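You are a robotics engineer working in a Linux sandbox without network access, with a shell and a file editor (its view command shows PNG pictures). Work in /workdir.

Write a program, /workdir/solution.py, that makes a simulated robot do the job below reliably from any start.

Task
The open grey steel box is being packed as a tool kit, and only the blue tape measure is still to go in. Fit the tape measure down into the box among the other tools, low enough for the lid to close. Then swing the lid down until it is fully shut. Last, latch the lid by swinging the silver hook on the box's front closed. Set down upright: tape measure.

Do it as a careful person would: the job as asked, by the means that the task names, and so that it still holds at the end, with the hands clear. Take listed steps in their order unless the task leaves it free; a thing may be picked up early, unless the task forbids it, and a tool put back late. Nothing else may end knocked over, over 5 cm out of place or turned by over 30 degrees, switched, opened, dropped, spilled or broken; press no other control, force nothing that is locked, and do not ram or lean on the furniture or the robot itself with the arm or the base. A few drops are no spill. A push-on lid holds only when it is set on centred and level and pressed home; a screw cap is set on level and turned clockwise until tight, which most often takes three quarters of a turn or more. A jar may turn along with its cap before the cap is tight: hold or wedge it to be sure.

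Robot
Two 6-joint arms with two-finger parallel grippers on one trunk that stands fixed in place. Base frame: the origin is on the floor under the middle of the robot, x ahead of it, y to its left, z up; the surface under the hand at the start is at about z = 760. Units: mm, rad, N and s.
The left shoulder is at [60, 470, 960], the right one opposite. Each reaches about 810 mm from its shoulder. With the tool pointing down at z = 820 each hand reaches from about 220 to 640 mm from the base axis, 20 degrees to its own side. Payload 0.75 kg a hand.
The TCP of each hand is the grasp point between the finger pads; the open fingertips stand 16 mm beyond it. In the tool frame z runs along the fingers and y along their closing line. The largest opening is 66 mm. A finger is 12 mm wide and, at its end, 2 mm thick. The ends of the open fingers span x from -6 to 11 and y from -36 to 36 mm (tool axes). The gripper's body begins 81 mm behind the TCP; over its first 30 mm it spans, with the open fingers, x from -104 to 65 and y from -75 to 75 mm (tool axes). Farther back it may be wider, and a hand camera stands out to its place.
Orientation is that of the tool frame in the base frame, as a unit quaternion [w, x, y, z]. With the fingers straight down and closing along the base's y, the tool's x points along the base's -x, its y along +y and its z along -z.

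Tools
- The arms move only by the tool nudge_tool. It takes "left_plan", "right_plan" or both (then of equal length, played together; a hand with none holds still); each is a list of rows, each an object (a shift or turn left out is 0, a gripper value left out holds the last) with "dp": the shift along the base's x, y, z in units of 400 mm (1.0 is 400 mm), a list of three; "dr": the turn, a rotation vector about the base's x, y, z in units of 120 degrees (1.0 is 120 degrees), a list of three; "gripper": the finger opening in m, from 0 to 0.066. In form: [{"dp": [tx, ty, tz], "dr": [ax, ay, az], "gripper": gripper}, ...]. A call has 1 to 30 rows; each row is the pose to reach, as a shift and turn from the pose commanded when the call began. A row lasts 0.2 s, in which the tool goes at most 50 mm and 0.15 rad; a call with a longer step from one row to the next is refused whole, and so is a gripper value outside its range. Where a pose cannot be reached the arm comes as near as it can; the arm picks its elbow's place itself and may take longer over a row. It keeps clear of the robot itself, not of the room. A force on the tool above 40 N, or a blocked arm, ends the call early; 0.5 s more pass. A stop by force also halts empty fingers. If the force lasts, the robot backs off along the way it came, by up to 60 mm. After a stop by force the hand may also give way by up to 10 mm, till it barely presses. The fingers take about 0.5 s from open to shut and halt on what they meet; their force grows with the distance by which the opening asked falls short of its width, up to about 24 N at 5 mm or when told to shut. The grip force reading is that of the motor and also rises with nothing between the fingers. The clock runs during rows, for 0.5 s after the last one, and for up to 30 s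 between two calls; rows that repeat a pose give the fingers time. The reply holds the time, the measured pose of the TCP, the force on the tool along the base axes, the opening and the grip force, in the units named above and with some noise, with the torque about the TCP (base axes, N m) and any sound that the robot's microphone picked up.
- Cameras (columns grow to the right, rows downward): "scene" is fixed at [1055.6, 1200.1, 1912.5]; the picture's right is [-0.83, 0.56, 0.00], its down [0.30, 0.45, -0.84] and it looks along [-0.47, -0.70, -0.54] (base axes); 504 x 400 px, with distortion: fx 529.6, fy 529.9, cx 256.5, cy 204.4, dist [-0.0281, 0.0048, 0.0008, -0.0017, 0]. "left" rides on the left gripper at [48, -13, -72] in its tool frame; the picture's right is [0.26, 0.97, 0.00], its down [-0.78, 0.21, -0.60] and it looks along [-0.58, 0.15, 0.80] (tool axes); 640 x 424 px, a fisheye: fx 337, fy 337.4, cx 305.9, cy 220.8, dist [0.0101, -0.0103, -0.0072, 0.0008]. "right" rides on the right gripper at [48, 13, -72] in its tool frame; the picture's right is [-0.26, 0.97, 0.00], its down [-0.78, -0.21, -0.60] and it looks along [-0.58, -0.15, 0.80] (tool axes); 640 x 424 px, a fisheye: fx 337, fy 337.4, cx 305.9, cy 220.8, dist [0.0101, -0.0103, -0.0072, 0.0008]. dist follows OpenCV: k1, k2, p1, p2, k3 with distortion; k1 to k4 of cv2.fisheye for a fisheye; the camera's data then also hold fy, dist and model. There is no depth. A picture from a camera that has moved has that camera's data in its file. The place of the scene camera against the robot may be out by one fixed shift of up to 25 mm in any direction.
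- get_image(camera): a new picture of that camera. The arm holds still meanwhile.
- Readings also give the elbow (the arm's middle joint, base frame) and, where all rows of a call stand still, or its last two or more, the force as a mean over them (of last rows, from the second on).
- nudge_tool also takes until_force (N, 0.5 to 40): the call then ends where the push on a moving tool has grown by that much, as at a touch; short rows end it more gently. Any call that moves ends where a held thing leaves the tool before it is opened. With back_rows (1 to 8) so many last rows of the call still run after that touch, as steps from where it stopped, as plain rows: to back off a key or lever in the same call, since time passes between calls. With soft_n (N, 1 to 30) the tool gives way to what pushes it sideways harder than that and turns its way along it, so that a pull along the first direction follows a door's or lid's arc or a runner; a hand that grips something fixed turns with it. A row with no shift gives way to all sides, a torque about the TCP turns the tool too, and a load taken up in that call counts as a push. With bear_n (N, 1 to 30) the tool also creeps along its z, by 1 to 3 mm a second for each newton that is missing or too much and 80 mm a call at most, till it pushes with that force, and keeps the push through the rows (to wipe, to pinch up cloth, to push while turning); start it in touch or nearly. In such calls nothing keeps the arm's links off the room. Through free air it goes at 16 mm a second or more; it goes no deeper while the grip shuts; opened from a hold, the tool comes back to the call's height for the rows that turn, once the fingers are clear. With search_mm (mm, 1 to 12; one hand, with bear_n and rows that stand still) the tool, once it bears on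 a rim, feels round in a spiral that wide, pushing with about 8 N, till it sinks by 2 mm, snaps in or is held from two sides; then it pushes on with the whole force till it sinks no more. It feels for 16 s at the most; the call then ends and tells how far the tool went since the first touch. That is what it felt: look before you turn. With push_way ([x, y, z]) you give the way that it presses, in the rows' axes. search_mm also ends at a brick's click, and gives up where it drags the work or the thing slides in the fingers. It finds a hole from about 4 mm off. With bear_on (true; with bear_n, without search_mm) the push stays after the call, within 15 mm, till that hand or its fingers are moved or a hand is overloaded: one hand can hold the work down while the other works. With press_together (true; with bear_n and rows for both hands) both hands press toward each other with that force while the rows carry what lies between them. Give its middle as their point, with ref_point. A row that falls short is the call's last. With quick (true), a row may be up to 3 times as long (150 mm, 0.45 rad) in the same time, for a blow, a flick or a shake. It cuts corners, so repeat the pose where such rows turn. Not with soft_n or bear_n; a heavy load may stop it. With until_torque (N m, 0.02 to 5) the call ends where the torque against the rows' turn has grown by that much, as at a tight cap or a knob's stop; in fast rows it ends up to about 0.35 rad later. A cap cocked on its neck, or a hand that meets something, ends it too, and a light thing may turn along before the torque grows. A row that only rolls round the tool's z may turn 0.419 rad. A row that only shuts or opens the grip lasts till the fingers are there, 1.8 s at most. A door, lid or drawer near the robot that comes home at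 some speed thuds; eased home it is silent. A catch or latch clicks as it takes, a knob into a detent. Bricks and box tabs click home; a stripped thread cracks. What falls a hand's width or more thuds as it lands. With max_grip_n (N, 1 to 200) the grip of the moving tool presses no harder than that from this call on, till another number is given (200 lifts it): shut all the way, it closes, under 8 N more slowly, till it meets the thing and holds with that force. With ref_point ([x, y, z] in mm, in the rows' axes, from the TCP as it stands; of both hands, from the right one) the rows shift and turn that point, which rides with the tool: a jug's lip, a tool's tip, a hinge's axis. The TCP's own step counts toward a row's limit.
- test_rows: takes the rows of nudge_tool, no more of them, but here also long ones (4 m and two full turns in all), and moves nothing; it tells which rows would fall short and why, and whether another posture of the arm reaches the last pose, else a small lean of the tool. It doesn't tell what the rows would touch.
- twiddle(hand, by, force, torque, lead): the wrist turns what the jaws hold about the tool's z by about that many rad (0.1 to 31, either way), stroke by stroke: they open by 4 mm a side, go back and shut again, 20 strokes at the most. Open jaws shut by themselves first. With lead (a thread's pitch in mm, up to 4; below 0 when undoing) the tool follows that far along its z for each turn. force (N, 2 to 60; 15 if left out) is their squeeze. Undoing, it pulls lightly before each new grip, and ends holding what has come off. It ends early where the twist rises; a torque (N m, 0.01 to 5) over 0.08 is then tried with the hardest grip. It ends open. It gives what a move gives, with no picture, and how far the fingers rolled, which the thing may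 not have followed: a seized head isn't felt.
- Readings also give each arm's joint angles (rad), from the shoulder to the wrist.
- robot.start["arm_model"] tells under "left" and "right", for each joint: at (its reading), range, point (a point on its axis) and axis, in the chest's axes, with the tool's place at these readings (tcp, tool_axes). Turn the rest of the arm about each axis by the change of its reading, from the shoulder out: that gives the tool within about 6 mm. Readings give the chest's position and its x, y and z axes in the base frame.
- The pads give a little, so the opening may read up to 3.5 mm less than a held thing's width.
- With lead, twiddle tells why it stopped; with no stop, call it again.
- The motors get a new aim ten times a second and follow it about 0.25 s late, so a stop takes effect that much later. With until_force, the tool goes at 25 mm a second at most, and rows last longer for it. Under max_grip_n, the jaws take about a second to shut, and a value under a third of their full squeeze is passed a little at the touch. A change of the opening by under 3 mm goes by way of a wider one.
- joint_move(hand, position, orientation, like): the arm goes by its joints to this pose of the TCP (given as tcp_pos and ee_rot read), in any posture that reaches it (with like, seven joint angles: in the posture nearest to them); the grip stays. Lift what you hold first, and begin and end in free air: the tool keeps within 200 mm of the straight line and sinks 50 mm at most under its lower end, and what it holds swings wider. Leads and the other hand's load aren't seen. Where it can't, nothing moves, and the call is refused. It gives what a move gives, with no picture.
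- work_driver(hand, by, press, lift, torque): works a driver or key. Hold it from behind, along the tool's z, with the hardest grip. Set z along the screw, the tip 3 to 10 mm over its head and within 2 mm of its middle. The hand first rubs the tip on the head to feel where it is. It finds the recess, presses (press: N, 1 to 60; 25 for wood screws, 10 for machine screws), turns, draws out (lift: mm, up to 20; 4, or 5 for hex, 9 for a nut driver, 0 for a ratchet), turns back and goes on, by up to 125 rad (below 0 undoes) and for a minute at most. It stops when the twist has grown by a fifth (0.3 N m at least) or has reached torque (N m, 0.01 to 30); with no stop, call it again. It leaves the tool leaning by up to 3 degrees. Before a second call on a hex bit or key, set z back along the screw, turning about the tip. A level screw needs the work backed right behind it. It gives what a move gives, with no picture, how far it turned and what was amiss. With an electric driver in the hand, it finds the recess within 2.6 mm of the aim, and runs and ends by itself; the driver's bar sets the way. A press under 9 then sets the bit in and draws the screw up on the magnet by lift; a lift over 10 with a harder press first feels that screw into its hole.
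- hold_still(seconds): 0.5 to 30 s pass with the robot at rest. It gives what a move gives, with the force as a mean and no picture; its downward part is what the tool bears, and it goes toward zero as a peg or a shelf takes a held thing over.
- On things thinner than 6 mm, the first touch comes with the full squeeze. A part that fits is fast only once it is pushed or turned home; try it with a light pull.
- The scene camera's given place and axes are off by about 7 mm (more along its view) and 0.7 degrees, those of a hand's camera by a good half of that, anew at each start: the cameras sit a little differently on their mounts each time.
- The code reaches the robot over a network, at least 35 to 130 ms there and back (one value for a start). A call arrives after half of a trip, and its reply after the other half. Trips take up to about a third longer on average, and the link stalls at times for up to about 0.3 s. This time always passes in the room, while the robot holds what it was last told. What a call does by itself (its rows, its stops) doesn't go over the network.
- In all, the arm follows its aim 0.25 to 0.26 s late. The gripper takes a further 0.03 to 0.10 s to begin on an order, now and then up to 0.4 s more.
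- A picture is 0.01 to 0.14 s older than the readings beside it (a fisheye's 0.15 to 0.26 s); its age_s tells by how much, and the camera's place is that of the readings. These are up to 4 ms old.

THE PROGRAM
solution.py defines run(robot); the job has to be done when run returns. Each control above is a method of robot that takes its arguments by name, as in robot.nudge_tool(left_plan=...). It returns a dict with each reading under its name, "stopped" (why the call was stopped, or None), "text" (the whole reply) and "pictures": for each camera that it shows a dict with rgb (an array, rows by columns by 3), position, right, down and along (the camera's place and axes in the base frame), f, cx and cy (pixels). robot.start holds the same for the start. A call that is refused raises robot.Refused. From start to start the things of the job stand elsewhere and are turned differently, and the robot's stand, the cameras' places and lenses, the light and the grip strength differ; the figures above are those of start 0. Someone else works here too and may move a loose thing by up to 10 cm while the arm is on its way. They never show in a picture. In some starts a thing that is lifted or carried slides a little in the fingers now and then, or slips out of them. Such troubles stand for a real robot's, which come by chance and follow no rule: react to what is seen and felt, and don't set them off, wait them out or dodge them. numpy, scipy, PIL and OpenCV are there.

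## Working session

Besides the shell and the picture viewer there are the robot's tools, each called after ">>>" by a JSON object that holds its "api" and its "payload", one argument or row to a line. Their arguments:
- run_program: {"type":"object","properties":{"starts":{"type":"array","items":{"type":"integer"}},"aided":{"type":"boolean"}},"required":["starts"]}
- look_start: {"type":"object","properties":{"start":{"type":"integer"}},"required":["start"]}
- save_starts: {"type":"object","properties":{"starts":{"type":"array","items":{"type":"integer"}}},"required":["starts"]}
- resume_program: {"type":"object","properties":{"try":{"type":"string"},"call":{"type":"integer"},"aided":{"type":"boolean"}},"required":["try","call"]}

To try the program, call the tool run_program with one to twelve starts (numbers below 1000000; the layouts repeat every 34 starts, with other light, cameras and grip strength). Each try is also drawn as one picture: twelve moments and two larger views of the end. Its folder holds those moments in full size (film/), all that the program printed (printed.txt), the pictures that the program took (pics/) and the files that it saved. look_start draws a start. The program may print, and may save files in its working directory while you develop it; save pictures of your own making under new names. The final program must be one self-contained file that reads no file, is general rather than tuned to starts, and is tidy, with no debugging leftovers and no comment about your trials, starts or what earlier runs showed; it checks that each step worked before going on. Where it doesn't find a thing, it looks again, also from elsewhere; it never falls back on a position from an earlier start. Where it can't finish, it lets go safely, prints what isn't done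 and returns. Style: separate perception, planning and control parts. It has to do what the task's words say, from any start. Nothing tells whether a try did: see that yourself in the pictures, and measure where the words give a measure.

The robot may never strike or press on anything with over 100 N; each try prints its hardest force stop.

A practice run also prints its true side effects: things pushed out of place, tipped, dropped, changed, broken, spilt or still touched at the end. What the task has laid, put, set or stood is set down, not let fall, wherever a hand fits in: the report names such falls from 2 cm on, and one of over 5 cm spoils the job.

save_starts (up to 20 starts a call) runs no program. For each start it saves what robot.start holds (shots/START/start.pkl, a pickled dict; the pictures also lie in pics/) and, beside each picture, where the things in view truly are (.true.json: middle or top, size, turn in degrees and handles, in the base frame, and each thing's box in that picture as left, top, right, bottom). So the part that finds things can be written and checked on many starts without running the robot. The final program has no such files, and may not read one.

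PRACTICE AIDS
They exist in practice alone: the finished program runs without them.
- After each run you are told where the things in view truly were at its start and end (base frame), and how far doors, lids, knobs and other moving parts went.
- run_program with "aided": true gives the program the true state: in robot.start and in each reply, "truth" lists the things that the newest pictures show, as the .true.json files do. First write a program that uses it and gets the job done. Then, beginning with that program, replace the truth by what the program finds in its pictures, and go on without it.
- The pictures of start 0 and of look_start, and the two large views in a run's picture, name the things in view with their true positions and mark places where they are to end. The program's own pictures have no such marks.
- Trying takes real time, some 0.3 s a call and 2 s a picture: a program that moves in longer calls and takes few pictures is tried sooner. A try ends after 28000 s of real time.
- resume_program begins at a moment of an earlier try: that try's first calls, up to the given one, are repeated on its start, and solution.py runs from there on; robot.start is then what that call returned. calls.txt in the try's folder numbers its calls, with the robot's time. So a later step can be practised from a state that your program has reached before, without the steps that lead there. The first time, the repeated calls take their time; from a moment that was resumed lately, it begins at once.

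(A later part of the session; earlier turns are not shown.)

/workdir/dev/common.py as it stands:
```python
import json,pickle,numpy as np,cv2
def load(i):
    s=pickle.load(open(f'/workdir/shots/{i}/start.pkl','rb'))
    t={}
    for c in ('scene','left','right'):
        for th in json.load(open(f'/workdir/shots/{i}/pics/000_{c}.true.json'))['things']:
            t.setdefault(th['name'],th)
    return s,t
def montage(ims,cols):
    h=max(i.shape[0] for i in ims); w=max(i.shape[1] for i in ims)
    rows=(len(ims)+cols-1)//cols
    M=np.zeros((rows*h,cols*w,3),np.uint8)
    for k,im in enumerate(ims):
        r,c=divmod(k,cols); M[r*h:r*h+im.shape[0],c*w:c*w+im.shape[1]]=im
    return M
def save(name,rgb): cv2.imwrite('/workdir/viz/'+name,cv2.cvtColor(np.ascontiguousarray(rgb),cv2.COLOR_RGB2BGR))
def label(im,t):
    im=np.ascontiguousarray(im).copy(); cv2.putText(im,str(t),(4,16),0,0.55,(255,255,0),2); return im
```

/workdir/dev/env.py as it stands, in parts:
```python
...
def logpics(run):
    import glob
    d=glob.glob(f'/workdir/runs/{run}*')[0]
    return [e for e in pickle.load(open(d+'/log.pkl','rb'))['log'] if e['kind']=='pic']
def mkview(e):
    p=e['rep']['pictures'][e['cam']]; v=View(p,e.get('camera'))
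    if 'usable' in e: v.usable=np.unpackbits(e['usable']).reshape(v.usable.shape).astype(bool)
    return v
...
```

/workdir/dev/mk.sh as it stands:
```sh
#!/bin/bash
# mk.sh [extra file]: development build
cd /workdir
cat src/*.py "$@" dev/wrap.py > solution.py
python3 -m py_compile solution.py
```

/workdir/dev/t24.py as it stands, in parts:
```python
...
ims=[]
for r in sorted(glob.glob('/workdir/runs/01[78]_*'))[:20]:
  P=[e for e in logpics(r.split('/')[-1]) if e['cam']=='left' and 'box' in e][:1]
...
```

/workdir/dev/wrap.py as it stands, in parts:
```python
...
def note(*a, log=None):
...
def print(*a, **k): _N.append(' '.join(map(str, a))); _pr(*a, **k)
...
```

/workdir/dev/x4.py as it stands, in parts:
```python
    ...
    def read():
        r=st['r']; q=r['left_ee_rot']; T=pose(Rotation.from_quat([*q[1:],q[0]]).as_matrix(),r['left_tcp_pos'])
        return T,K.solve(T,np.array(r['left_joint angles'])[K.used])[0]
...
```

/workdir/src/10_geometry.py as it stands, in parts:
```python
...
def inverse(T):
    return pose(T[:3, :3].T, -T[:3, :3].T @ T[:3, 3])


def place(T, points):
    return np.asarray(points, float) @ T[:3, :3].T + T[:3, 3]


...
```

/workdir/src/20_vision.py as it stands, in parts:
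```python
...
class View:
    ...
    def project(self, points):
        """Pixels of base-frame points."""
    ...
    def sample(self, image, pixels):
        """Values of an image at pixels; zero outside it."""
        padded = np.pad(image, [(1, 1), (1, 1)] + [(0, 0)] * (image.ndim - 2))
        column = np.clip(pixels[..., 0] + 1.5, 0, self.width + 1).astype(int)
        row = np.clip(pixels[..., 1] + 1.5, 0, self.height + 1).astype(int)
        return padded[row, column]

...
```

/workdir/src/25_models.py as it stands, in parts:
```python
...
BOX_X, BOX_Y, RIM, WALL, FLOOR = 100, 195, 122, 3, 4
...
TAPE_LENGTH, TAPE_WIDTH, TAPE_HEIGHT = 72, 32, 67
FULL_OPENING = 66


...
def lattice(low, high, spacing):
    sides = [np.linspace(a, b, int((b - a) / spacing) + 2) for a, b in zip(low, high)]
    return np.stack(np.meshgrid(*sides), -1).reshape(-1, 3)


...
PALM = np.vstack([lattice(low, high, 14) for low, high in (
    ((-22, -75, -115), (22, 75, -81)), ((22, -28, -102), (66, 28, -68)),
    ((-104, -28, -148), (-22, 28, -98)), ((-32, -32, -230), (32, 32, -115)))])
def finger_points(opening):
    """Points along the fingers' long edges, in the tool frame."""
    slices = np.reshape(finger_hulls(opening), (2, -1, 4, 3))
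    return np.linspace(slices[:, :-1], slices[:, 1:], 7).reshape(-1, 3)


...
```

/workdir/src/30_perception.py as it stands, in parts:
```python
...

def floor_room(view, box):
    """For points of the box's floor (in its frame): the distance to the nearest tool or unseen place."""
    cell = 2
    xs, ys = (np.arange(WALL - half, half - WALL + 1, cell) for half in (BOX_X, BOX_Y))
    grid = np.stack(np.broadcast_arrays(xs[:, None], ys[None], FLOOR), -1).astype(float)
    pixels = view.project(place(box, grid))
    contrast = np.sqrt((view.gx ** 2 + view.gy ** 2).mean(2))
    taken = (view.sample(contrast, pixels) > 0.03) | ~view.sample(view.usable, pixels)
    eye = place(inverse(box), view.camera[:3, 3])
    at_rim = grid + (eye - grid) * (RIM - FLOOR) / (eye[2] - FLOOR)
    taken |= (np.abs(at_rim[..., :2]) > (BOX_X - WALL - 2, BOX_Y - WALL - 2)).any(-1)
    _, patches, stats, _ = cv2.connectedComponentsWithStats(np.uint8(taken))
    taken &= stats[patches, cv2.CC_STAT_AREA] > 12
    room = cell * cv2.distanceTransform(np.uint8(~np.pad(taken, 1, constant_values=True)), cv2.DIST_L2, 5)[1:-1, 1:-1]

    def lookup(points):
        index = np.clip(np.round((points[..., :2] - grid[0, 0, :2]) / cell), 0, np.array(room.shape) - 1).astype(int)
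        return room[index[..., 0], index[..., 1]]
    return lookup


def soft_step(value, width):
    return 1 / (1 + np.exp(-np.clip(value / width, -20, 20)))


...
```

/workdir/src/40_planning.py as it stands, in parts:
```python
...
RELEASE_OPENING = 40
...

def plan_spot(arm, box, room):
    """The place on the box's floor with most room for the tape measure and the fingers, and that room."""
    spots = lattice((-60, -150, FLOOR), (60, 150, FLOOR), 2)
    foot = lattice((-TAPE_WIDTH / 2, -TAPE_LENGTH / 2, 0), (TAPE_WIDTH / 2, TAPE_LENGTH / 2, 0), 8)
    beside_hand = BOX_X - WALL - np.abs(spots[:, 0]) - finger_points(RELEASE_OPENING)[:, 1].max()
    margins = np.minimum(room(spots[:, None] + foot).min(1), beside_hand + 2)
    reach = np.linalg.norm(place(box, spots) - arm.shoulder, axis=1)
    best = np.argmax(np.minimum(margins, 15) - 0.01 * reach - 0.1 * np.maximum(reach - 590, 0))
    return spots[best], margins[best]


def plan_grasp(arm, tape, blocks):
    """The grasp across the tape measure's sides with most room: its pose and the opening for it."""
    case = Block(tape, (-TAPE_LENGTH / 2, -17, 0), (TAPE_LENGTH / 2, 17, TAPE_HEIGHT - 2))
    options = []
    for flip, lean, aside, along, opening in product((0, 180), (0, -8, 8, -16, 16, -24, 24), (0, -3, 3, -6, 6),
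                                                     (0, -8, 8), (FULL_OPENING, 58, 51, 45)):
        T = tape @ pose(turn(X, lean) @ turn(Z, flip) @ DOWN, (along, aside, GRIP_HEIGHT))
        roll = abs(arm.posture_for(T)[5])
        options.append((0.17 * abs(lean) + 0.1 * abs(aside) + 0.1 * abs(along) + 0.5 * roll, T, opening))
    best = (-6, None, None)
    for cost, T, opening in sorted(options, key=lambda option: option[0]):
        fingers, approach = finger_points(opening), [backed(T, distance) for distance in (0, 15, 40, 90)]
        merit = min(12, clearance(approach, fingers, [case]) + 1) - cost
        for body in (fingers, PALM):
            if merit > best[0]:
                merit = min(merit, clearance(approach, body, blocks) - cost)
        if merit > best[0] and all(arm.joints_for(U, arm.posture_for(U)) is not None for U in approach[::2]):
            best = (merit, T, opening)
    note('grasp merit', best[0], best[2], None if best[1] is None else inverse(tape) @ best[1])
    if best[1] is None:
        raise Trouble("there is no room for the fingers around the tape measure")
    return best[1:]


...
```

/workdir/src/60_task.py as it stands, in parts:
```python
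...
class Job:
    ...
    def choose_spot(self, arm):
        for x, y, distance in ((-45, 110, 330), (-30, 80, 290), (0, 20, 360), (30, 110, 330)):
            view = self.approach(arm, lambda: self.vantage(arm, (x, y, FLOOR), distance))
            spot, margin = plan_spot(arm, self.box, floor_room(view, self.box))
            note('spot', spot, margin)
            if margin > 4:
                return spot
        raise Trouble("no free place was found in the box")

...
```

View /workdir/viz/a.png

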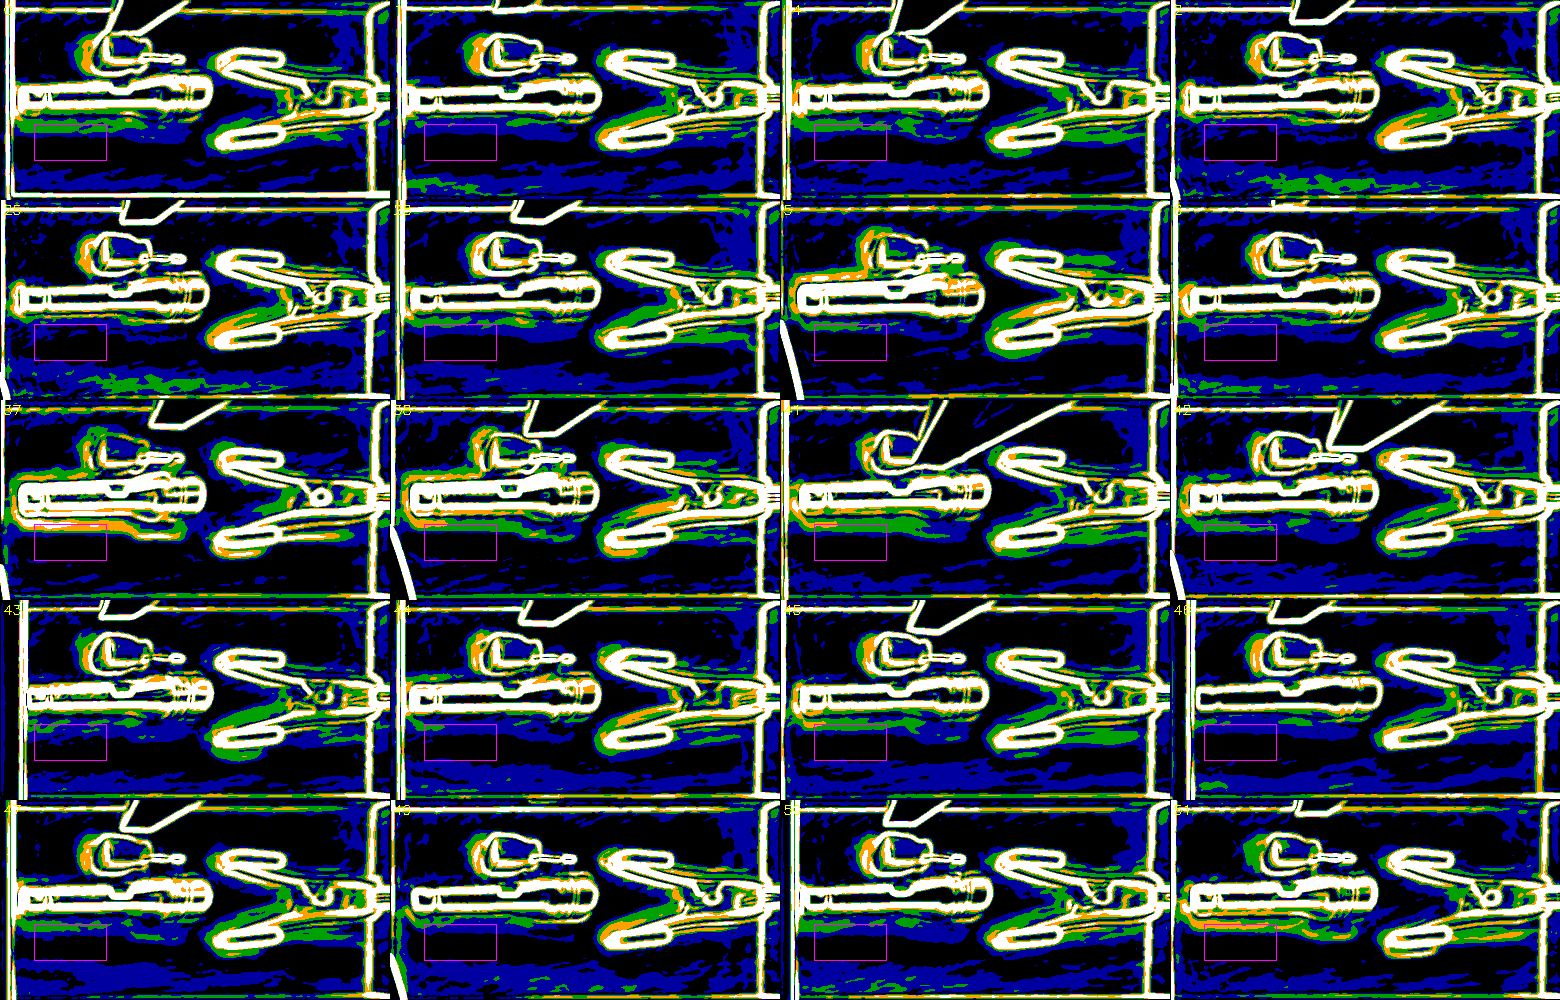

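```bash
cd /workdir; python3 - <<'E'
import re
s=open('src/30_perception.py').read()
a=s.index('def floor_room'); b=s.index('def soft_step')
s=s[:a]+'''def floor_clutter(view, box):
    """For points of the box's floor (in its frame): how thickly sharp edges or unseen places lie around, 0 to 1."""
    xs, ys = (np.arange(-half, half + 1) for half in (BOX_X, BOX_Y))
    grid = np.stack(np.broadcast_arrays(xs[:, None], ys[None], TOOL_HEIGHT), -1).astype(float)
    pixels = view.project(place(box, grid))
    plan = cv2.GaussianBlur(cv2.remap(view.log, np.float32(pixels), None, cv2.INTER_LINEAR), (0, 0), 1.2)
    contrast = np.square(np.gradient(plan, axis=(0, 1))).sum(0).mean(-1)
    eye = place(inverse(box), view.camera[:3, 3])
    at_rim = grid + (eye - grid) * (RIM - TOOL_HEIGHT) / (eye[2] - TOOL_HEIGHT)
    shown = view.sample(view.usable, pixels) & (np.abs(at_rim[..., :2]) < (BOX_X, BOX_Y)).all(-1)
    clutter = cv2.GaussianBlur(np.where(shown, contrast ** 2 / (contrast ** 2 + 0.05 ** 4), 1), (0, 0), 7)

    def lookup(points):
        index = np.clip(np.round(points[..., :2] - grid[0, 0, :2]), 0, np.array(clutter.shape) - 1).astype(int)
        return clutter[index[..., 0], index[..., 1]]
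    return lookup


'''+s[b:]
open('src/30_perception.py','w').write(s)
s=open('src/25_models.py').read()
s=s.replace("FULL_OPENING = 66\n","TOOL_HEIGHT = 18\nFULL_OPENING = 66\n")
open('src/25_models.py','w').write(s)
s=open('src/40_planning.py').read()
a=s.index('def plan_spot'); b=s.index('def plan_grasp')
s=s[:a]+'''def plan_spot(arm, box, clutter):
    """The clearest place on the box's floor that leaves room for the hand, and its clutter."""
    aside = BOX_X - WALL - finger_points(RELEASE_OPENING)[:, 1].max() - 6
    spots = lattice((-aside, -135, FLOOR), (aside, 135, FLOOR), 2)
    foot = lattice((-TAPE_WIDTH / 2, -TAPE_LENGTH / 2, 0), (TAPE_WIDTH / 2, TAPE_LENGTH / 2, 0), 8)
    under = clutter(spots[:, None] + foot)
    reach = np.linalg.norm(place(box, spots) - arm.shoulder, axis=1)
    best = np.argmin(under.max(1) + under.mean(1) + 0.002 * reach + 0.005 * np.maximum(reach - 590, 0))
    return spots[best], under[best].mean()


'''+s[b:]
open('src/40_planning.py','w').write(s)
E
cd dev; cat > t25.py <<'E'
from env import *
class A: shoulder=np.array([60,470,960.])
for r in sorted(glob.glob('/workdir/runs/01[678]_*')):
  P=[e for e in logpics(r.split('/')[-1]) if e['cam']=='left' and 'box' in e][:1]
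  for e in P:
    v=mkview(e); box=e['box']; t=time.time()
    cl=floor_clutter(v,box); sp,c=plan_spot(A,box,cl)
    foot = lattice((-TAPE_WIDTH / 2, -TAPE_LENGTH / 2, 0), (TAPE_WIDTH / 2, TAPE_LENGTH / 2, 0), 8)
    print(r[-12:],sp,round(c,3),round(cl(sp+foot).max(),2),'others',[round(cl(np.array(p)+foot).mean(),2) for p in ((42,135,0),(40,60,0),(0,100,0),(-42,-60,0))],round(np.linalg.norm(place(box,sp)-A.shoulder)),round(time.time()-t,2))
E
python3 t25.py
```

```text
s/016_start0 [-42.   111.18   4.  ] 0.017 0.07 others [np.float32(0.08), np.float32(0.32), np.float32(0.4), np.float32(0.3)] 515 0.62
/016_start25 [-42. 135.   4.] 0.01 0.06 others [np.float32(0.09), np.float32(0.27), np.float32(0.36), np.float32(0.28)] 545 0.2
/016_start28 [-42.   117.13   4.  ] 0.01 0.05 others [np.float32(0.1), np.float32(0.3), np.float32(0.34), np.float32(0.28)] 410 0.15
s/016_start5 [-42.   133.01   4.  ] 0.018 0.08 others [np.float32(0.11), np.float32(0.31), np.float32(0.47), np.float32(0.32)] 550 0.15
s/017_start0 [-42.   113.16   4.  ] 0.016 0.07 others [np.float32(0.08), np.float32(0.31), np.float32(0.4), np.float32(0.3)] 513 0.12
s/017_start1 [-42.   123.09   4.  ] 0.008 0.04 others [np.float32(0.1), np.float32(0.27), np.float32(0.36), np.float32(0.31)] 531 0.13
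/017_start14 [-42.   133.01   4.  ] 0.016 0.1 others [np.float32(0.09), np.float32(0.3), np.float32(0.38), np.float32(0.29)] 598 0.13
s/017_start2 [-42. 135.   4.] 0.01 0.06 others [np.float32(0.08), np.float32(0.27), np.float32(0.36), np.float32(0.28)] 545 0.11
/017_start25 [-42. 135.   4.] 0.01 0.06 others [np.float32(0.08), np.float32(0.27), np.float32(0.36), np.float32(0.28)] 545 0.11
/017_start28 [-42.   119.12   4.  ] 0.01 0.05 others [np.float32(0.11), np.float32(0.3), np.float32(0.34), np.float32(0.28)] 409 0.11
s/017_start5 [-42.   133.01   4.  ] 0.018 0.08 others [np.float32(0.11), np.float32(0.32), np.float32(0.47), np.float32(0.32)] 550 0.11
s/017_start6 [-42.   119.12   4.  ] 0.007 0.04 others [np.float32(0.09), np.float32(0.26), np.float32(0.32), np.float32(0.28)] 529 0.11
/018_start37 [-42.    35.74   4.  ] 0.082 0.21 others [np.float32(0.08), np.float32(0.28), np.float32(0.54), np.float32(0.35)] 550 0.11
/018_start38 [-42.    85.37   4.  ] 0.022 0.08 others [np.float32(0.1), np.float32(0.36), np.float32(0.46), np.float32(0.33)] 571 0.11
/018_start41 [-42. 135.   4.] 0.035 0.14 others [np.float32(0.08), np.float32(0.66), np.float32(0.42), np.float32(0.3)] 539 0.11
/018_start42 [-42. 135.   4.] 0.016 0.08 others [np.float32(0.08), np.float32(0.38), np.float32(0.39), np.float32(0.29)] 448 0.31
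/018_start43 [-42.   113.16   4.  ] 0.01 0.04 others [np.float32(0.17), np.float32(0.24), np.float32(0.42), np.float32(0.32)] 507 0.1
/018_start44 [-42.   123.09   4.  ] 0.009 0.05 others [np.float32(0.1), np.float32(0.26), np.float32(0.4), np.float32(0.3)] 474 0.1
/018_start45 [-42.   101.25   4.  ] 0.012 0.07 others [np.float32(0.08), np.float32(0.3), np.float32(0.36), np.float32(0.28)] 534 0.11
/018_start46 [-42.   115.15   4.  ] 0.006 0.03 others [np.float32(0.14), np.float32(0.27), np.float32(0.28), np.float32(0.25)] 485 0.11
/018_start47 [-42.  121.1   4. ] 0.012 0.06 others [np.float32(0.08), np.float32(0.25), np.float32(0.42), np.float32(0.31)] 530 0.12
/018_start49 [-42. 135.   4.] 0.011 0.07 others [np.float32(0.08), np.float32(0.26), np.float32(0.35), np.float32(0.3)] 533 0.1
/018_start50 [-42.   117.13   4.  ] 0.01 0.05 others [np.float32(0.11), np.float32(0.28), np.float32(0.34), np.float32(0.28)] 484 0.11
/018_start51 [-42.    89.34   4.  ] 0.045 0.15 others [np.float32(0.06), np.float32(0.27), np.float32(0.43), np.float32(0.31)] 507 0.13
```

```bash
cd /workdir/dev; cat > t25.py <<'E'
from env import *
import inspect
class A: shoulder=np.array([60,470,960.])
V=[]
for r in sorted(glob.glob('/workdir/runs/01[78]_*')):
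  P=[e for e in logpics(r.split('/')[-1]) if e['cam']=='left' and 'box' in e][:1]
  V+=[(mkview(e),e['box']) for e in P]
src=open('/workdir/src/30_perception.py').read(); src=src[src.index('def floor_clutter'):src.index('def soft_step')]
foot = lattice((-TAPE_WIDTH / 2, -TAPE_LENGTH / 2, 0), (TAPE_WIDTH / 2, TAPE_LENGTH / 2, 0), 8)
for thr in (.05,.07,.09,.12):
 for sg in (7,10):
    exec(src.replace('0.05 **','%g **'%thr).replace('0), 7)','0), %g)'%sg))
    R=[]
    for v,box in V:
        cl=floor_clutter(v,box); sp,c=plan_spot(A,box,cl); R.append((sp[0],sp[1],c,min(cl(np.array(p)+foot).mean() for p in ((40,60,0),(0,100,0),(-42,-60,0))),cl(np.array((42,135,0))+foot).mean()))
    R=np.array(R); print(thr,sg,R[:,0].max(),R[:,1].astype(int),'%.3f %.3f %.3f'%(R[:,2].max(),R[:,3].min(),R[:,4].min()))
E
python3 t25.py
```

```text
0.05 7 -42.0 [113 123 133 135 135 119 133 119  35  85 135 135 113 123 101 115 121 135 117  89] 0.082 0.241 0.059
0.05 10 -42.0 [111 117 129 129 129 115 129 117  35  85 127 111 107 115 101 109 115 135 113 135] 0.090 0.230 0.078
0.07 7 -42.0 [125 127 135 135 135 127 131 133 135 133 135 135 113 127 135 117 125 135 121 135] 0.047 0.135 0.030
0.07 10 -42.0 [117 119 131 135 135 119 127 123 135 129 129 133 107 119 135 111 119 135 115 135] 0.056 0.143 0.046
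0.09 7 -42.0 [127 127 135 135 135 129 129 135 135 131 135 135 115 127 135 119 127 135 123 135] 0.022 0.077 0.017
0.09 10 -42.0 [119 119 133 135 135 121 127 129 135 127 131 135 109 121 135 113 119 135 115 135] 0.029 0.086 0.026
0.12 7 -42.0 [129 129 135 135 135 131 127 135 135 127 135 135 115 129 135 121 129 135 123 135] 0.008 0.035 0.008
0.12 10 -42.0 [121 121 133 135 135 123 125 133 135 123 133 133 109 121 135 113 121 131 117 135] 0.012 0.042 0.012
```

```bash
cd /workdir; python3 - <<'E'
s=open('src/30_perception.py').read()
s=s.replace('0.05 ** 4), 1), (0, 0), 7)','0.08 ** 4), 1), (0, 0), 10)')
open('src/30_perception.py','w').write(s)
s=open('src/40_planning.py').read()
s=s.replace('''    aside = BOX_X - WALL - finger_points(RELEASE_OPENING)[:, 1].max() - 6
    spots = lattice((-aside, -135, FLOOR), (aside, 135, FLOOR), 2)
''','''    front = BOX_X - WALL - finger_points(RELEASE_OPENING)[:, 1].max() - 6
    side, back = (BOX_Y - WALL, BOX_X) - PALM[:, :2].max(0) - 8
    spots = lattice((-front, -side, FLOOR), (back, side, FLOOR), 2)
''')
open('src/40_planning.py','w').write(s)
s=open('src/60_task.py').read()
s=s.replace('''            spot, margin = plan_spot(arm, self.box, floor_room(view, self.box))
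            note('spot', spot, margin)
            if margin > 4:
''','''            spot, clutter = plan_spot(arm, self.box, floor_clutter(view, self.box))
            note('spot', spot, clutter)
            if clutter < 0.08:
''')
open('src/60_task.py','w').write(s)
E
cd dev; sed -i 's/for thr in .*/for thr in (.08,):/; s/for sg in .*/for sg in (10,):/' t25.py; python3 t25.py; grep -h 'spot' ../runs/01[78]*/notes.txt | tr '\n' ';'; grep -h 'down' ../runs/01[78]*/notes.txt | tr '\n' ';'
```

```text
0.08 10 -42.0 [118 118 118 118 118 118 118 118 118 118 118 118 108 118 118 112 118 118 114 118] 0.036 0.110 0.035
4: spot [-42.3 116.2 4.0] 7.70;4: spot [-40.3 132.1 4.0] 9.67;4: spot [-38.4 122.2 4.0] 11.59;4: spot [-40.3 100.3 4.0] 9.67;4: spot [-40.3 144.0 4.0] 9.67;4: spot [-38.4 120.2 4.0] 11.59;4: spot [-38.4 82.5 4.0] 11.59;4: spot [-36.4 124.2 4.0] 12.00;4: spot [-46.2 146.0 4.0] 2.00;7: spot [-48.2 124.2 4.0] 1.80;10: spot [-48.2 150.0 4.0] 0.00;13: spot [-46.2 144.0 4.0] 2.00;4: spot [-44.3 94.4 4.0] 5.74;4: spot [-44.3 60.6 4.0] 5.60;4: spot [-38.4 110.3 4.0] 11.64;4: spot [-38.4 104.3 4.0] 10.39;4: spot [-38.4 120.2 4.0] 11.64;4: spot [-36.4 82.5 4.0] 12.00;4: spot [-36.4 118.2 4.0] 12.00;4: spot [-38.4 122.2 4.0] 11.64;4: spot [-40.3 114.2 4.0] 9.67;4: spot [-36.4 72.5 4.0] 12.39;4: spot [40.3 148.0 4.0] 4.00;7: spot [36.4 148.0 4.0] 4.00;10: spot [-48.2 150.0 4.0] 0.00;13: spot [-42.3 138.1 4.0] 7.70;50: down [-38.7 115.1 17.0 90.4];44: down [-39.4 124.5 8.8 -90.2];36: down [-37.7 119.5 9.4 90.0];37: down [-39.5 99.7 10.8 90.0];39: down [-41.2 142.8 9.1 90.3];32: down [-36.5 81.9 16.0 89.7];40: down [-41.2 120.5 6.4 -90.2];37: down [-43.8 91.9 9.8 90.4];40: down [-44.3 57.3 8.8 89.8];34: down [-36.4 105.3 7.5 -90.1];35: down [-38.9 104.6 9.1 -89.8];37: down [-36.2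 117.6 10.5 89.6];36: down [-32.5 81.0 12.2 89.9];38: down [-38.5 115.2 7.0 -90.4];36: down [-38.6 117.4 13.2 90.3];38: down [-38.2 114.4 8.9 -90.3];37: down [-36.3 71.3 9.8 90.0];49: down [-43.5 130.0 10.9 -89.8];
```

```bash
cd /workdir; cat runs/017_start28/notes.txt; cat runs/017_start28/printed.txt; cat runs/017_start28/calls.txt | cut -c1-200; ls runs/017_start28 runs/017_start28/*/
```

```text
1: box [320.3 75.7 761.1 -4.5]
3: track_box 0.59 0.59 [0.0 0.1 -0.0 -0.0 0.0 0.1]
4: sight 0.72 281 [321.2 69.5 762.2 -4.5] [0.0 0.0 0.0 1.3 -2.4 -1.7]
4: spot [-38.4 120.2 4.0] 11.59
6: sight 0.69 290 [323.1 69.8 762.2 -4.5] [0.0 0.0 0.0 3.0 -0.6 -0.7]
6: find_tape [284.8 398.2 762.1 101.1] 0.29
6: grasp merit 11.47 66 [0.0 0.0 52.0 -0.0]
9: sight 0.77 152 [322.6 66.4 760.8 -4.5] [0.0 0.0 0.0 2.3 -1.0 -2.2]
9: track [283.0 394.0 762.7 101.7] 0.35
13: sight 0.87 34 [322.6 66.4 760.8 -4.5] [0.0 0.0 0.0 2.3 -1.0 -2.2]
13: track [283.3 396.2 763.0 102.1] 0.44
17: at grasp [-1.2 -1.1 -0.3 -0.1 0.3 -0.0]
20: track [1.1 -0.2 51.4 -0.2] 0.41
20: held [-0.2 -0.3 17.9] 0.26 31.70
  [21] time_s: 40.0 heard: thud
  [22] time_s: 41.1 stopped in row 2 (left hand): the held thing left the tool; the commanded pose is now the measured one
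Looking again: the tape measure slipped out of the fingers.
25: sight 0.68 291 [324.3 67.2 763.7 -4.5] [0.0 0.0 0.0 3.2 -0.4 -0.3]
25: find_tape [300.8 428.0 763.4 80.2] 0.06
27: sight 0.65 287 [328.5 69.6 761.2 -4.5] [0.0 0.0 0.0 3.0 0.9 -0.7]
27: find_tape [320.9 441.6 761.9 -56.8] 0.04
29: sight 0.76 317 [317.4 63.6 759.2 -4.5] [0.0 0.0 0.0 2.3 -1.5 -0.5]
29: find_tape [666.4 270.5 759.2 -26.8] 0.06
31: sight 0.70 248 [327.9 65.4 757.1 -4.5] [0.0 0.0 0.0 2.7 -1.3 -1.3]
31: find_tape [319.1 408.2 757.0 0.3] 0.08
33: sight 0.60 222 [329.6 66.0 755.8 -4.5] [0.0 -0.0 0.0 3.0 1.2 -0.4]
33: find_tape [580.8 259.6 756.1 149.0] 0.10
Stopped: the tape measure was not found. Not done: standing the tape measure in the box, shutting the lid, latching the hook.
  [21] time_s: 40.0 heard: thud
  [22] time_s: 41.1 stopped in row 2 (left hand): the held thing left the tool; the commanded pose is now the measured one
Looking again: the tape measure slipped out of the fingers.
Stopped: the tape measure was not found. Not done: standing the tape measure in the box, shutting the lid, latching the hook.
1 2.4 s get_image
2 7.9 s nudge_tool
3 8.0 s get_image
4 9.9 s get_image
5 14.4 s nudge_tool
6 14.4 s get_image
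7 21.1 s nudge_tool
8 22.1 s nudge_tool
9 22.1 s get_image
10 26.2 s nudge_tool
11 27.2 s nudge_tool
12 28.2 s nudge_tool
13 28.2 s get_image
14 30.4 s nudge_tool
15 31.4 s nudge_tool
16 32.4 s nudge_tool
17 34.4 s nudge_tool
18 35.8 s nudge_tool
19 37.0 s nudge_tool
20 37.1 s get_image
21 40.0 s nudge_tool
22 41.1 s nudge_tool
23 42.5 s nudge_tool
24 44.1 s nudge_tool
25 44.2 s get_image
26 49.3 s nudge_tool
27 49.4 s get_image
28 55.5 s nudge_tool
29 55.6 s get_image
30 60.7 s nudge_tool
31 60.8 s get_image
32 66.8 s nudge_tool
33 66.8 s get_image
34 72.0 s nudge_tool
35 73.0 s nudge_tool
runs/017_start28:
calls.txt
film
film.png
log.pkl
notes.txt
pics
printed.txt
solution.py

runs/017_start28/film/:
00_0s.png
01_2s.png
02_8s.png
03_14s.png
04_21s.png
05_31s.png
06_37s.png
07_49s.png
08_56s.png
09_61s.png
10_72s.png
11_73s.png

runs/017_start28/pics/:
000_left.json
000_left.png
000_right.json
000_right.png
000_scene.json
000_scene.png
001_scene.json
001_scene.png
004_scene.json
004_scene.png
005_left.json
005_left.png
008_left.json
008_left.png
012_left.json
012_left.png
017_left.json
017_left.png
026_left.json
026_left.png
032_left.json
032_left.png
035_left.json
035_left.png
038_left.json
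038_left.png
041_left.json
041_left.png
044_left.json
044_left.png
```

```bash
cd /workdir; dev/mk.sh
```

```text
(no output)
```

>>> {"api": "run_program", "payload": {
  "starts": [52,54,55,56,57,58,60,61,62,63,64,65],
  "aided": true
}}

```text
start 52: the program ran to its end; ended at 74 s after 34 calls; force stops 0; side effects: tape measure tipped; tape measure was dropped, not set down; tape measure was let fall 7 cm into its place; picture: runs/019_start52/film.png
truly, at the start (base frame, mm): tape measure middle [289.0, 285.0, 793.0], turned -170.0 degrees; safe box top [412.0, -9.0, 764.0], turned -89.0 degrees; battery box lid middle [560.0, -4.0, 980.0], turned to 105.0 degrees (shut 0.0, open 105.0); battery box hook middle [304.0, -37.0, 857.0], turned to 70.0 degrees (shut 0.0, open 70.0); sanding block middle [400.0, 410.0, 775.0], turned -90.0 degrees
truly, at the end (base frame, mm): tape measure middle [293.0, 259.0, 776.0], turned -129.0 degrees; safe box top [412.0, -9.0, 764.0], turned -89.0 degrees; battery box lid middle [560.0, -4.0, 980.0], turned to 105.0 degrees (shut 0.0, open 105.0); battery box hook middle [304.0, -37.0, 857.0], turned to 70.0 degrees (shut 0.0, open 70.0); sanding block middle [400.0, 410.0, 775.0], turned -90.0 degrees
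truly, parts that move: battery box lid turns from 0 (shut) to 105 (open) degrees: 105 at the start, 105 to 105 on the way, 105 at the end; battery box hook turns from 0 (shut) to 70 (open) degrees: 70 at the start, 70 to 70 on the way, 70 at the end
Looking again: the tape measure slipped out of the fingers.
Stopped: the tape measure was not found. Not done: standing the tape measure in the box, shutting the lid, latching the hook.

start 54: the program ran to its end; ended at 168 s after 78 calls; force stops 0; side effects: none; picture: runs/019_start54/film.png
truly, at the start (base frame, mm): tape measure middle [367.0, 292.0, 793.0], turned -86.0 degrees; safe box top [370.0, 0.0, 764.0], turned -90.0 degrees; battery box lid middle [518.0, 1.0, 980.0], turned to 105.0 degrees (shut 0.0, open 105.0); battery box hook middle [261.0, -26.0, 857.0], turned to 70.0 degrees (shut 0.0, open 70.0); sanding block middle [350.0, 410.0, 775.0], turned -90.0 degrees
truly, at the end (base frame, mm): battery box lid middle [369.0, 3.0, 904.0], turned to -0.0 degrees (shut 0.0, open 105.0); battery box hook middle [262.0, -5.0, 880.0], turned to 0.0 degrees (shut 0.0, open 70.0); sanding block middle [350.0, 410.0, 775.0], turned -90.0 degrees
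truly, parts that move: battery box lid turns from 0 (shut) to 105 (open) degrees: 105 at the start, -0 to 105 on the way, -0 at the end; battery box hook turns from 0 (shut) to 70 (open) degrees: 70 at the start, -0 to 70 on the way, 0 at the end
The tape measure stands in the box, the lid is shut and the hook is closed.

start 55: the program ran to its end; ended at 170 s after 80 calls; force stops 0; side effects: none; picture: runs/019_start55/film.png
truly, at the start (base frame, mm): tape measure middle [334.0, 234.0, 793.0], turned -3.0 degrees; safe box top [370.0, -50.0, 764.0], turned -90.0 degrees; battery box lid middle [518.0, -49.0, 980.0], turned to 105.0 degrees (shut 0.0, open 105.0); battery box hook middle [261.0, -76.0, 857.0], turned to 70.0 degrees (shut 0.0, open 70.0); sanding block middle [350.0, 360.0, 775.0], turned -90.0 degrees; spinner nut middle [602.0, -339.0, 874.0], turned -134.0 degrees; black propeller middle [611.0, -347.0, 874.0], turned -134.0 degrees; motor bell middle [627.0, -363.0, 874.0], turned to 0.0 degrees (shut 0.0, open 360.0)
truly, at the end (base frame, mm): battery box lid middle [368.0, -49.0, 904.0], turned to -0.0 degrees (shut 0.0, open 105.0); battery box hook middle [261.0, -57.0, 880.0], turned to 0.0 degrees (shut 0.0, open 70.0); sanding block middle [350.0, 360.0, 775.0], turned -90.0 degrees; spinner nut middle [602.0, -339.0, 874.0], turned -134.0 degrees; black propeller middle [611.0, -347.0, 874.0], turned -134.0 degrees; motor bell middle [627.0, -363.0, 874.0], turned to 0.0 degrees (shut 0.0, open 360.0)
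truly, parts that move: battery box lid turns from 0 (shut) to 105 (open) degrees: 105 at the start, -0 to 105 on the way, -0 at the end; battery box hook turns from 0 (shut) to 70 (open) degrees: 70 at the start, -0 to 70 on the way, 0 at the end; motor bell turns from 0 (shut) to 360 (open) degrees: 0 at the start, 0 to 0 on the way, 0 at the end
The tape measure stands in the box, the lid is shut and the hook is closed.

start 56: the program ran to its end; ended at 159 s after 77 calls; force stops 0; side effects: none; picture: runs/019_start56/film.png
truly, at the start (base frame, mm): tape measure middle [313.0, 151.0, 793.0], turned 65.0 degrees; safe box top [370.0, -100.0, 764.0], turned -90.0 degrees; battery box lid middle [518.0, -99.0, 980.0], turned to 105.0 degrees (shut 0.0, open 105.0); battery box hook middle [261.0, -126.0, 857.0], turned to 70.0 degrees (shut 0.0, open 70.0); sanding block middle [350.0, 310.0, 775.0], turned -90.0 degrees; spinner nut middle [602.0, -389.0, 874.0], turned -134.0 degrees; black propeller middle [611.0, -397.0, 874.0], turned -134.0 degrees; motor bell middle [627.0, -413.0, 874.0], turned to 0.0 degrees (shut 0.0, open 360.0)
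truly, at the end (base frame, mm): battery box lid middle [368.0, -99.0, 904.0], turned to -0.0 degrees (shut 0.0, open 105.0); battery box hook middle [261.0, -107.0, 880.0], turned to -0.0 degrees (shut 0.0, open 70.0); sanding block middle [350.0, 310.0, 775.0], turned -90.0 degrees; black propeller middle [611.0, -397.0, 874.0], turned -134.0 degrees; motor bell middle [627.0, -413.0, 874.0], turned to 0.0 degrees (shut 0.0, open 360.0)
truly, parts that move: battery box lid turns from 0 (shut) to 105 (open) degrees: 105 at the start, -0 to 105 on the way, -0 at the end; battery box hook turns from 0 (shut) to 70 (open) degrees: 70 at the start, -0 to 70 on the way, -0 at the end; motor bell turns from 0 (shut) to 360 (open) degrees: 0 at the start, 0 to 0 on the way, 0 at the end
The tape measure stands in the box, the lid is shut and the hook is closed.

start 57: the program ran to its end; ended at 167 s after 86 calls; force stops 0; side effects: none; picture: runs/019_start57/film.png
truly, at the start (base frame, mm): tape measure middle [413.0, 345.0, 793.0], turned -64.0 degrees; safe box top [387.0, 51.0, 764.0], turned -90.0 degrees; battery box lid middle [535.0, 54.0, 980.0], turned to 105.0 degrees (shut 0.0, open 105.0); battery box hook middle [279.0, 24.0, 857.0], turned to 70.0 degrees (shut 0.0, open 70.0); sanding block middle [400.0, 460.0, 775.0], turned -90.0 degrees
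truly, at the end (base frame, mm): battery box lid middle [386.0, 52.0, 904.0], turned to -0.0 degrees (shut 0.0, open 105.0); battery box hook middle [279.0, 43.0, 880.0], turned to 0.0 degrees (shut 0.0, open 70.0); sanding block middle [400.0, 460.0, 775.0], turned -90.0 degrees
truly, parts that move: battery box lid turns from 0 (shut) to 105 (open) degrees: 105 at the start, -0 to 105 on the way, -0 at the end; battery box hook turns from 0 (shut) to 70 (open) degrees: 70 at the start, -0 to 70 on the way, 0 at the end
The tape measure stands in the box, the lid is shut and the hook is closed.

start 58: the program ran to its end; ended at 176 s after 79 calls; force stops 0; side effects: none; picture: runs/019_start58/film.png
truly, at the start (base frame, mm): tape measure middle [308.0, 168.0, 793.0], turned 5.0 degrees; safe box top [386.0, -142.0, 764.0], turned -95.0 degrees; battery box lid middle [533.0, -152.0, 980.0], turned to 105.0 degrees (shut 0.0, open 105.0); battery box hook middle [276.0, -159.0, 857.0], turned to 70.0 degrees (shut 0.0, open 70.0); sanding block middle [400.0, 260.0, 775.0], turned -90.0 degrees
truly, at the end (base frame, mm): battery box lid middle [384.0, -140.0, 904.0], turned to -0.0 degrees (shut 0.0, open 105.0); battery box hook middle [277.0, -140.0, 880.0], turned to 0.0 degrees (shut 0.0, open 70.0)
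truly, parts that move: battery box lid turns from 0 (shut) to 105 (open) degrees: 105 at the start, -0 to 105 on the way, -0 at the end; battery box hook turns from 0 (shut) to 70 (open) degrees: 70 at the start, -0 to 70 on the way, 0 at the end
The tape measure stands in the box, the lid is shut and the hook is closed.

start 60: the program ran to its end; ended at 74 s after 32 calls; force stops 0; side effects: tape measure tipped; tape measure was dropped, not set down; tape measure was let fall 10 cm into its place; picture: runs/019_start60/film.png
truly, at the start (base frame, mm): tape measure middle [493.0, 205.0, 793.0], turned 97.0 degrees; safe box top [385.0, -105.0, 764.0], turned -85.0 degrees; battery box lid middle [532.0, -92.0, 980.0], turned to 105.0 degrees (shut 0.0, open 105.0); battery box hook middle [279.0, -139.0, 857.0], turned to 70.0 degrees (shut 0.0, open 70.0); sanding block middle [400.0, 260.0, 775.0], turned -90.0 degrees
truly, at the end (base frame, mm): tape measure middle [390.0, 117.0, 795.0], turned -162.0 degrees; safe box top [385.0, -105.0, 764.0], turned -85.0 degrees; battery box lid middle [532.0, -92.0, 980.0], turned to 105.0 degrees (shut 0.0, open 105.0); battery box hook middle [279.0, -139.0, 857.0], turned to 70.0 degrees (shut 0.0, open 70.0); sanding block middle [400.0, 260.0, 775.0], turned -90.0 degrees
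truly, parts that move: battery box lid turns from 0 (shut) to 105 (open) degrees: 105 at the start, 105 to 105 on the way, 105 at the end; battery box hook turns from 0 (shut) to 70 (open) degrees: 70 at the start, 70 to 70 on the way, 70 at the end; hot air switch slides from 0 (shut) to 10 (open) mm: 0 at the start, 0 to 0 on the way, 0 at the end
Looking again: the tape measure slipped out of the fingers.
Stopped: the tape measure was not found. Not done: standing the tape measure in the box, shutting the lid, latching the hook.

start 61: the program ran to its end; ended at 190 s after 97 calls; force stops 0; side effects: none; picture: runs/019_start61/film.png
truly, at the start (base frame, mm): tape measure middle [472.0, 302.0, 793.0], turned -107.0 degrees; safe box top [395.0, -68.0, 764.0], turned -92.0 degrees; battery box lid middle [543.0, -71.0, 980.0], turned to 105.0 degrees (shut 0.0, open 105.0); battery box hook middle [286.0, -91.0, 857.0], turned to 70.0 degrees (shut 0.0, open 70.0); sanding block middle [400.0, 410.0, 775.0], turned -90.0 degrees
truly, at the end (base frame, mm): battery box lid middle [393.0, -67.0, 904.0], turned to -0.0 degrees (shut 0.0, open 105.0); battery box hook middle [286.0, -72.0, 880.0], turned to 0.0 degrees (shut 0.0, open 70.0); sanding block middle [400.0, 410.0, 775.0], turned -90.0 degrees
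truly, parts that move: battery box lid turns from 0 (shut) to 105 (open) degrees: 105 at the start, -0 to 105 on the way, -0 at the end; battery box hook turns from 0 (shut) to 70 (open) degrees: 70 at the start, -0 to 70 on the way, 0 at the end
Looking again: the tape measure slipped out of the fingers.
The tape measure stands in the box, the lid is shut and the hook is closed.

start 62: the program ran to its end; ended at 171 s after 84 calls; force stops 0; side effects: none; picture: runs/019_start62/film.png
truly, at the start (base frame, mm): tape measure middle [284.0, 396.0, 793.0], turned 101.0 degrees; safe box top [320.0, 68.0, 764.0], turned -95.0 degrees; battery box lid middle [467.0, 57.0, 980.0], turned to 105.0 degrees (shut 0.0, open 105.0); battery box hook middle [210.0, 52.0, 857.0], turned to 70.0 degrees (shut 0.0, open 70.0); sanding block middle [350.0, 460.0, 775.0], turned -90.0 degrees
truly, at the end (base frame, mm): battery box lid middle [320.0, 74.0, 904.0], turned to -0.0 degrees (shut 0.0, open 105.0); battery box hook middle [213.0, 76.0, 879.0], turned to 0.6 degrees (shut 0.0, open 70.0); sanding block middle [350.0, 460.0, 775.0], turned -90.0 degrees
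truly, parts that move: battery box lid turns from 0 (shut) to 105 (open) degrees: 105 at the start, -0 to 105 on the way, -0 at the end; battery box hook turns from 0 (shut) to 70 (open) degrees: 70 at the start, 0.6 to 70 on the way, 0.6 at the end
The tape measure stands in the box, the lid is shut and the hook is closed.

start 63: the program ran to its end; ended at 168 s after 78 calls; force stops 0; side effects: none; picture: runs/019_start63/film.png
truly, at the start (base frame, mm): tape measure middle [256.0, 171.0, 793.0], turned 18.0 degrees; safe box top [370.0, -100.0, 764.0], turned -90.0 degrees; battery box lid middle [518.0, -99.0, 980.0], turned to 105.0 degrees (shut 0.0, open 105.0); battery box hook middle [261.0, -126.0, 857.0], turned to 70.0 degrees (shut 0.0, open 70.0); sanding block middle [350.0, 310.0, 775.0], turned -90.0 degrees; spinner nut middle [602.0, -389.0, 874.0], turned -134.0 degrees; black propeller middle [611.0, -397.0, 874.0], turned -134.0 degrees; motor bell middle [627.0, -413.0, 874.0], turned to 0.0 degrees (shut 0.0, open 360.0)
truly, at the end (base frame, mm): battery box lid middle [368.0, -98.0, 904.0], turned to -0.0 degrees (shut 0.0, open 105.0); battery box hook middle [261.0, -107.0, 880.0], turned to 0.0 degrees (shut 0.0, open 70.0); black propeller middle [611.0, -397.0, 874.0], turned -134.0 degrees; sanding block middle [350.0, 310.0, 775.0], turned -90.0 degrees; motor bell middle [627.0, -413.0, 874.0], turned to 0.0 degrees (shut 0.0, open 360.0)
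truly, parts that move: battery box lid turns from 0 (shut) to 105 (open) degrees: 105 at the start, -0 to 105 on the way, -0 at the end; battery box hook turns from 0 (shut) to 70 (open) degrees: 70 at the start, -0 to 70 on the way, 0 at the end; motor bell turns from 0 (shut) to 360 (open) degrees: 0 at the start, 0 to 0 on the way, 0 at the end
The tape measure stands in the box, the lid is shut and the hook is closed.

start 64: the program ran to its end; ended at 168 s after 82 calls; force stops 0; side effects: none; picture: runs/019_start64/film.png
truly, at the start (base frame, mm): tape measure middle [281.0, 257.0, 793.0], turned 12.0 degrees; safe box top [345.0, -136.0, 764.0], turned -84.0 degrees; battery box lid middle [492.0, -119.0, 980.0], turned to 105.0 degrees (shut 0.0, open 105.0); battery box hook middle [240.0, -173.0, 857.0], turned to 70.0 degrees (shut 0.0, open 70.0); sanding block middle [350.0, 360.0, 775.0], turned -90.0 degrees; spinner nut middle [602.0, -339.0, 874.0], turned -134.0 degrees; black propeller middle [611.0, -347.0, 874.0], turned -134.0 degrees; motor bell middle [627.0, -363.0, 874.0], turned to 0.0 degrees (shut 0.0, open 360.0)
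truly, at the end (base frame, mm): battery box lid middle [343.0, -135.0, 904.0], turned to -0.0 degrees (shut 0.0, open 105.0); battery box hook middle [238.0, -154.0, 880.0], turned to 0.0 degrees (shut 0.0, open 70.0); sanding block middle [350.0, 360.0, 775.0], turned -90.0 degrees; spinner nut middle [602.0, -339.0, 874.0], turned -134.0 degrees; black propeller middle [611.0, -347.0, 874.0], turned -134.0 degrees; motor bell middle [627.0, -363.0, 874.0], turned to 0.0 degrees (shut 0.0, open 360.0)
truly, parts that move: battery box lid turns from 0 (shut) to 105 (open) degrees: 105 at the start, -0 to 105 on the way, -0 at the end; battery box hook turns from 0 (shut) to 70 (open) degrees: 70 at the start, -0 to 70 on the way, 0 at the end; motor bell turns from 0 (shut) to 360 (open) degrees: 0 at the start, 0 to 0 on the way, 0 at the end
The tape measure stands in the box, the lid is shut and the hook is closed.

start 65: the program ran to its end; ended at 166 s after 81 calls; force stops 0; side effects: none; picture: runs/019_start65/film.png
truly, at the start (base frame, mm): tape measure middle [289.0, 160.0, 793.0], turned 48.0 degrees; safe box top [370.0, -100.0, 764.0], turned -90.0 degrees; battery box lid middle [518.0, -99.0, 980.0], turned to 105.0 degrees (shut 0.0, open 105.0); battery box hook middle [261.0, -126.0, 857.0], turned to 70.0 degrees (shut 0.0, open 70.0); sanding block middle [350.0, 310.0, 775.0], turned -90.0 degrees; spinner nut middle [602.0, -389.0, 874.0], turned -134.0 degrees; black propeller middle [611.0, -397.0, 874.0], turned -134.0 degrees; motor bell middle [627.0, -413.0, 874.0], turned to 0.0 degrees (shut 0.0, open 360.0)
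truly, at the end (base frame, mm): battery box lid middle [368.0, -99.0, 904.0], turned to -0.0 degrees (shut 0.0, open 105.0); battery box hook middle [261.0, -107.0, 880.0], turned to 0.0 degrees (shut 0.0, open 70.0); spinner nut middle [602.0, -389.0, 874.0], turned -134.0 degrees; black propeller middle [611.0, -397.0, 874.0], turned -134.0 degrees; sanding block middle [350.0, 310.0, 775.0], turned -90.0 degrees; motor bell middle [627.0, -413.0, 874.0], turned to 0.0 degrees (shut 0.0, open 360.0)
truly, parts that move: battery box lid turns from 0 (shut) to 105 (open) degrees: 105 at the start, -0 to 105 on the way, -0 at the end; battery box hook turns from 0 (shut) to 70 (open) degrees: 70 at the start, -0 to 70 on the way, 0 at the end; motor bell turns from 0 (shut) to 360 (open) degrees: 0 at the start, 0 to 0 on the way, 0 at the end
The tape measure stands in the box, the lid is shut and the hook is closed.
```

```bash
cd /workdir; python3 dev/st.py 019; grep -n -B4 -A3 'thud\|left the tool' runs/019_start52/notes.txt | head -30; grep -n -B4 -A3 'thud\|left the tool' runs/019_start60/notes.txt | head -30; python3 - <<'E'
import cv2,numpy as np,glob
ims=[]
for r in ('019_start52','019_start60'):
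    P=sorted(glob.glob(f'runs/{r}/pics/*_left.png'))
    print(P)
    ims.append(np.hstack([cv2.imread(P[-5]),cv2.imread(P[-3]),cv2.imread(P[-2])]))
cv2.imwrite('viz/a.png',np.vstack(ims))
E
```

```text
019_start52 T[289, 285, 793] SLIP(4.3s z153) T[293, 259, 776] held [20] ['Stopped: the tape measure was not found. Not done: standing the tape m']
019_start54 T[367, 292, 793] set(29s) T[332, 115, 797] held [19, 19, 19, 18] 
019_start55 T[334, 234, 793] set(31s) T[329, 58, 797] held [17, 17, 18, 19] 
019_start56 T[313, 151, 793] set(27s) T[328, 17, 797] held [20, 20, 19, 19] 
019_start57 T[413, 345, 793] set(29s) T[344, 165, 797] held [19, 19, 20, 20] 
019_start58 T[308, 168, 793] set(33s) T[356, -26, 797] held [18, 18, 17, 18] 
019_start60 T[493, 205, 793] SLIP(5.1s z154 thud) T[390, 117, 795] held [19] ['Stopped: the tape measure was not found. Not done: standing the tape m']
019_start61 T[472, 302, 793] SLIP(4.4s z150) T[471, 316, 793] set(30s) T[357, 49, 797] held [18, 17, 19, 19, 20] 
019_start62 T[284, 396, 793] set(33s) T[290, 184, 797] held [19, 20, 20, 20] 
019_start63 T[256, 171, 793] set(32s) T[326, 18, 797] held [19, 19, 19, 18] 
019_start64 T[281, 257, 793] set(32s) T[292, -23, 797] held [19, 19, 19, 19] 
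019_start65 T[289, 160, 793] set(31s) T[330, 17, 797] held [20, 20, 20, 20] 
11-12: track [288.4 283.9 763.4 -168.9] 0.55
12-16: at grasp [0.8 -0.8 2.5 -0.1 0.2 0.3]
13-19: track [-1.5 -0.0 53.4 -0.1] 0.58
14-19: held [-2.0 -0.1 19.8] 1.55 31.60
15:  [21] time_s: 41.3 stopped in row 1 (left hand): the held thing left the tool; the commanded pose is now the measured one
16-Looking again: the tape measure slipped out of the fingers.
17-24: sight 0.77 323 [411.9 -11.7 761.6 0.8] [0.0 0.0 0.0 1.8 -1.5 -1.8]
18-24: find_tape [290.3 263.1 761.7 -30.0] 0.11
11-13: track [494.4 208.3 762.3 97.2] 0.49
12-15: at grasp [0.1 -0.2 0.8 -0.1 -0.0 0.1]
13-18: track [-1.0 -0.2 52.1 179.9] 0.38
14-18: held [0.6 -0.2 18.6] 0.33 31.60
15:  [19] time_s: 40.4 heard: thud stopped in row 7 (left hand): the held thing left the tool; the commanded pose is now the measured one
16-Looking again: the tape measure slipped out of the fingers.
17-22: sight 0.74 322 [384.2 -102.3 761.2 4.2] [0.0 0.0 0.0 -0.5 -2.5 0.4]
18-22: find_tape None 0
['runs/019_start52/pics/000_left.png', 'runs/019_start52/pics/005_left.png', 'runs/019_start52/pics/008_left.png', 'runs/019_start52/pics/012_left.png', 'runs/019_start52/pics/016_left.png', 'runs/019_start52/pics/024_left.png', 'runs/019_start52/pics/031_left.png', 'runs/019_start52/pics/033_left.png', 'runs/019_start52/pics/036_left.png', 'runs/019_start52/pics/038_left.png', 'runs/019_start52/pics/042_left.png']
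['runs/019_start60/pics/000_left.png', 'runs/019_start60/pics/005_left.png', 'runs/019_start60/pics/008_left.png', 'runs/019_start60/pics/012_left.png', 'runs/019_start60/pics/017_left.png', 'runs/019_start60/pics/023_left.png', 'runs/019_start60/pics/029_left.png', 'runs/019_start60/pics/031_left.png', 'runs/019_start60/pics/034_left.png', 'runs/019_start60/pics/037_left.png', 'runs/019_start60/pics/040_left.png']
```

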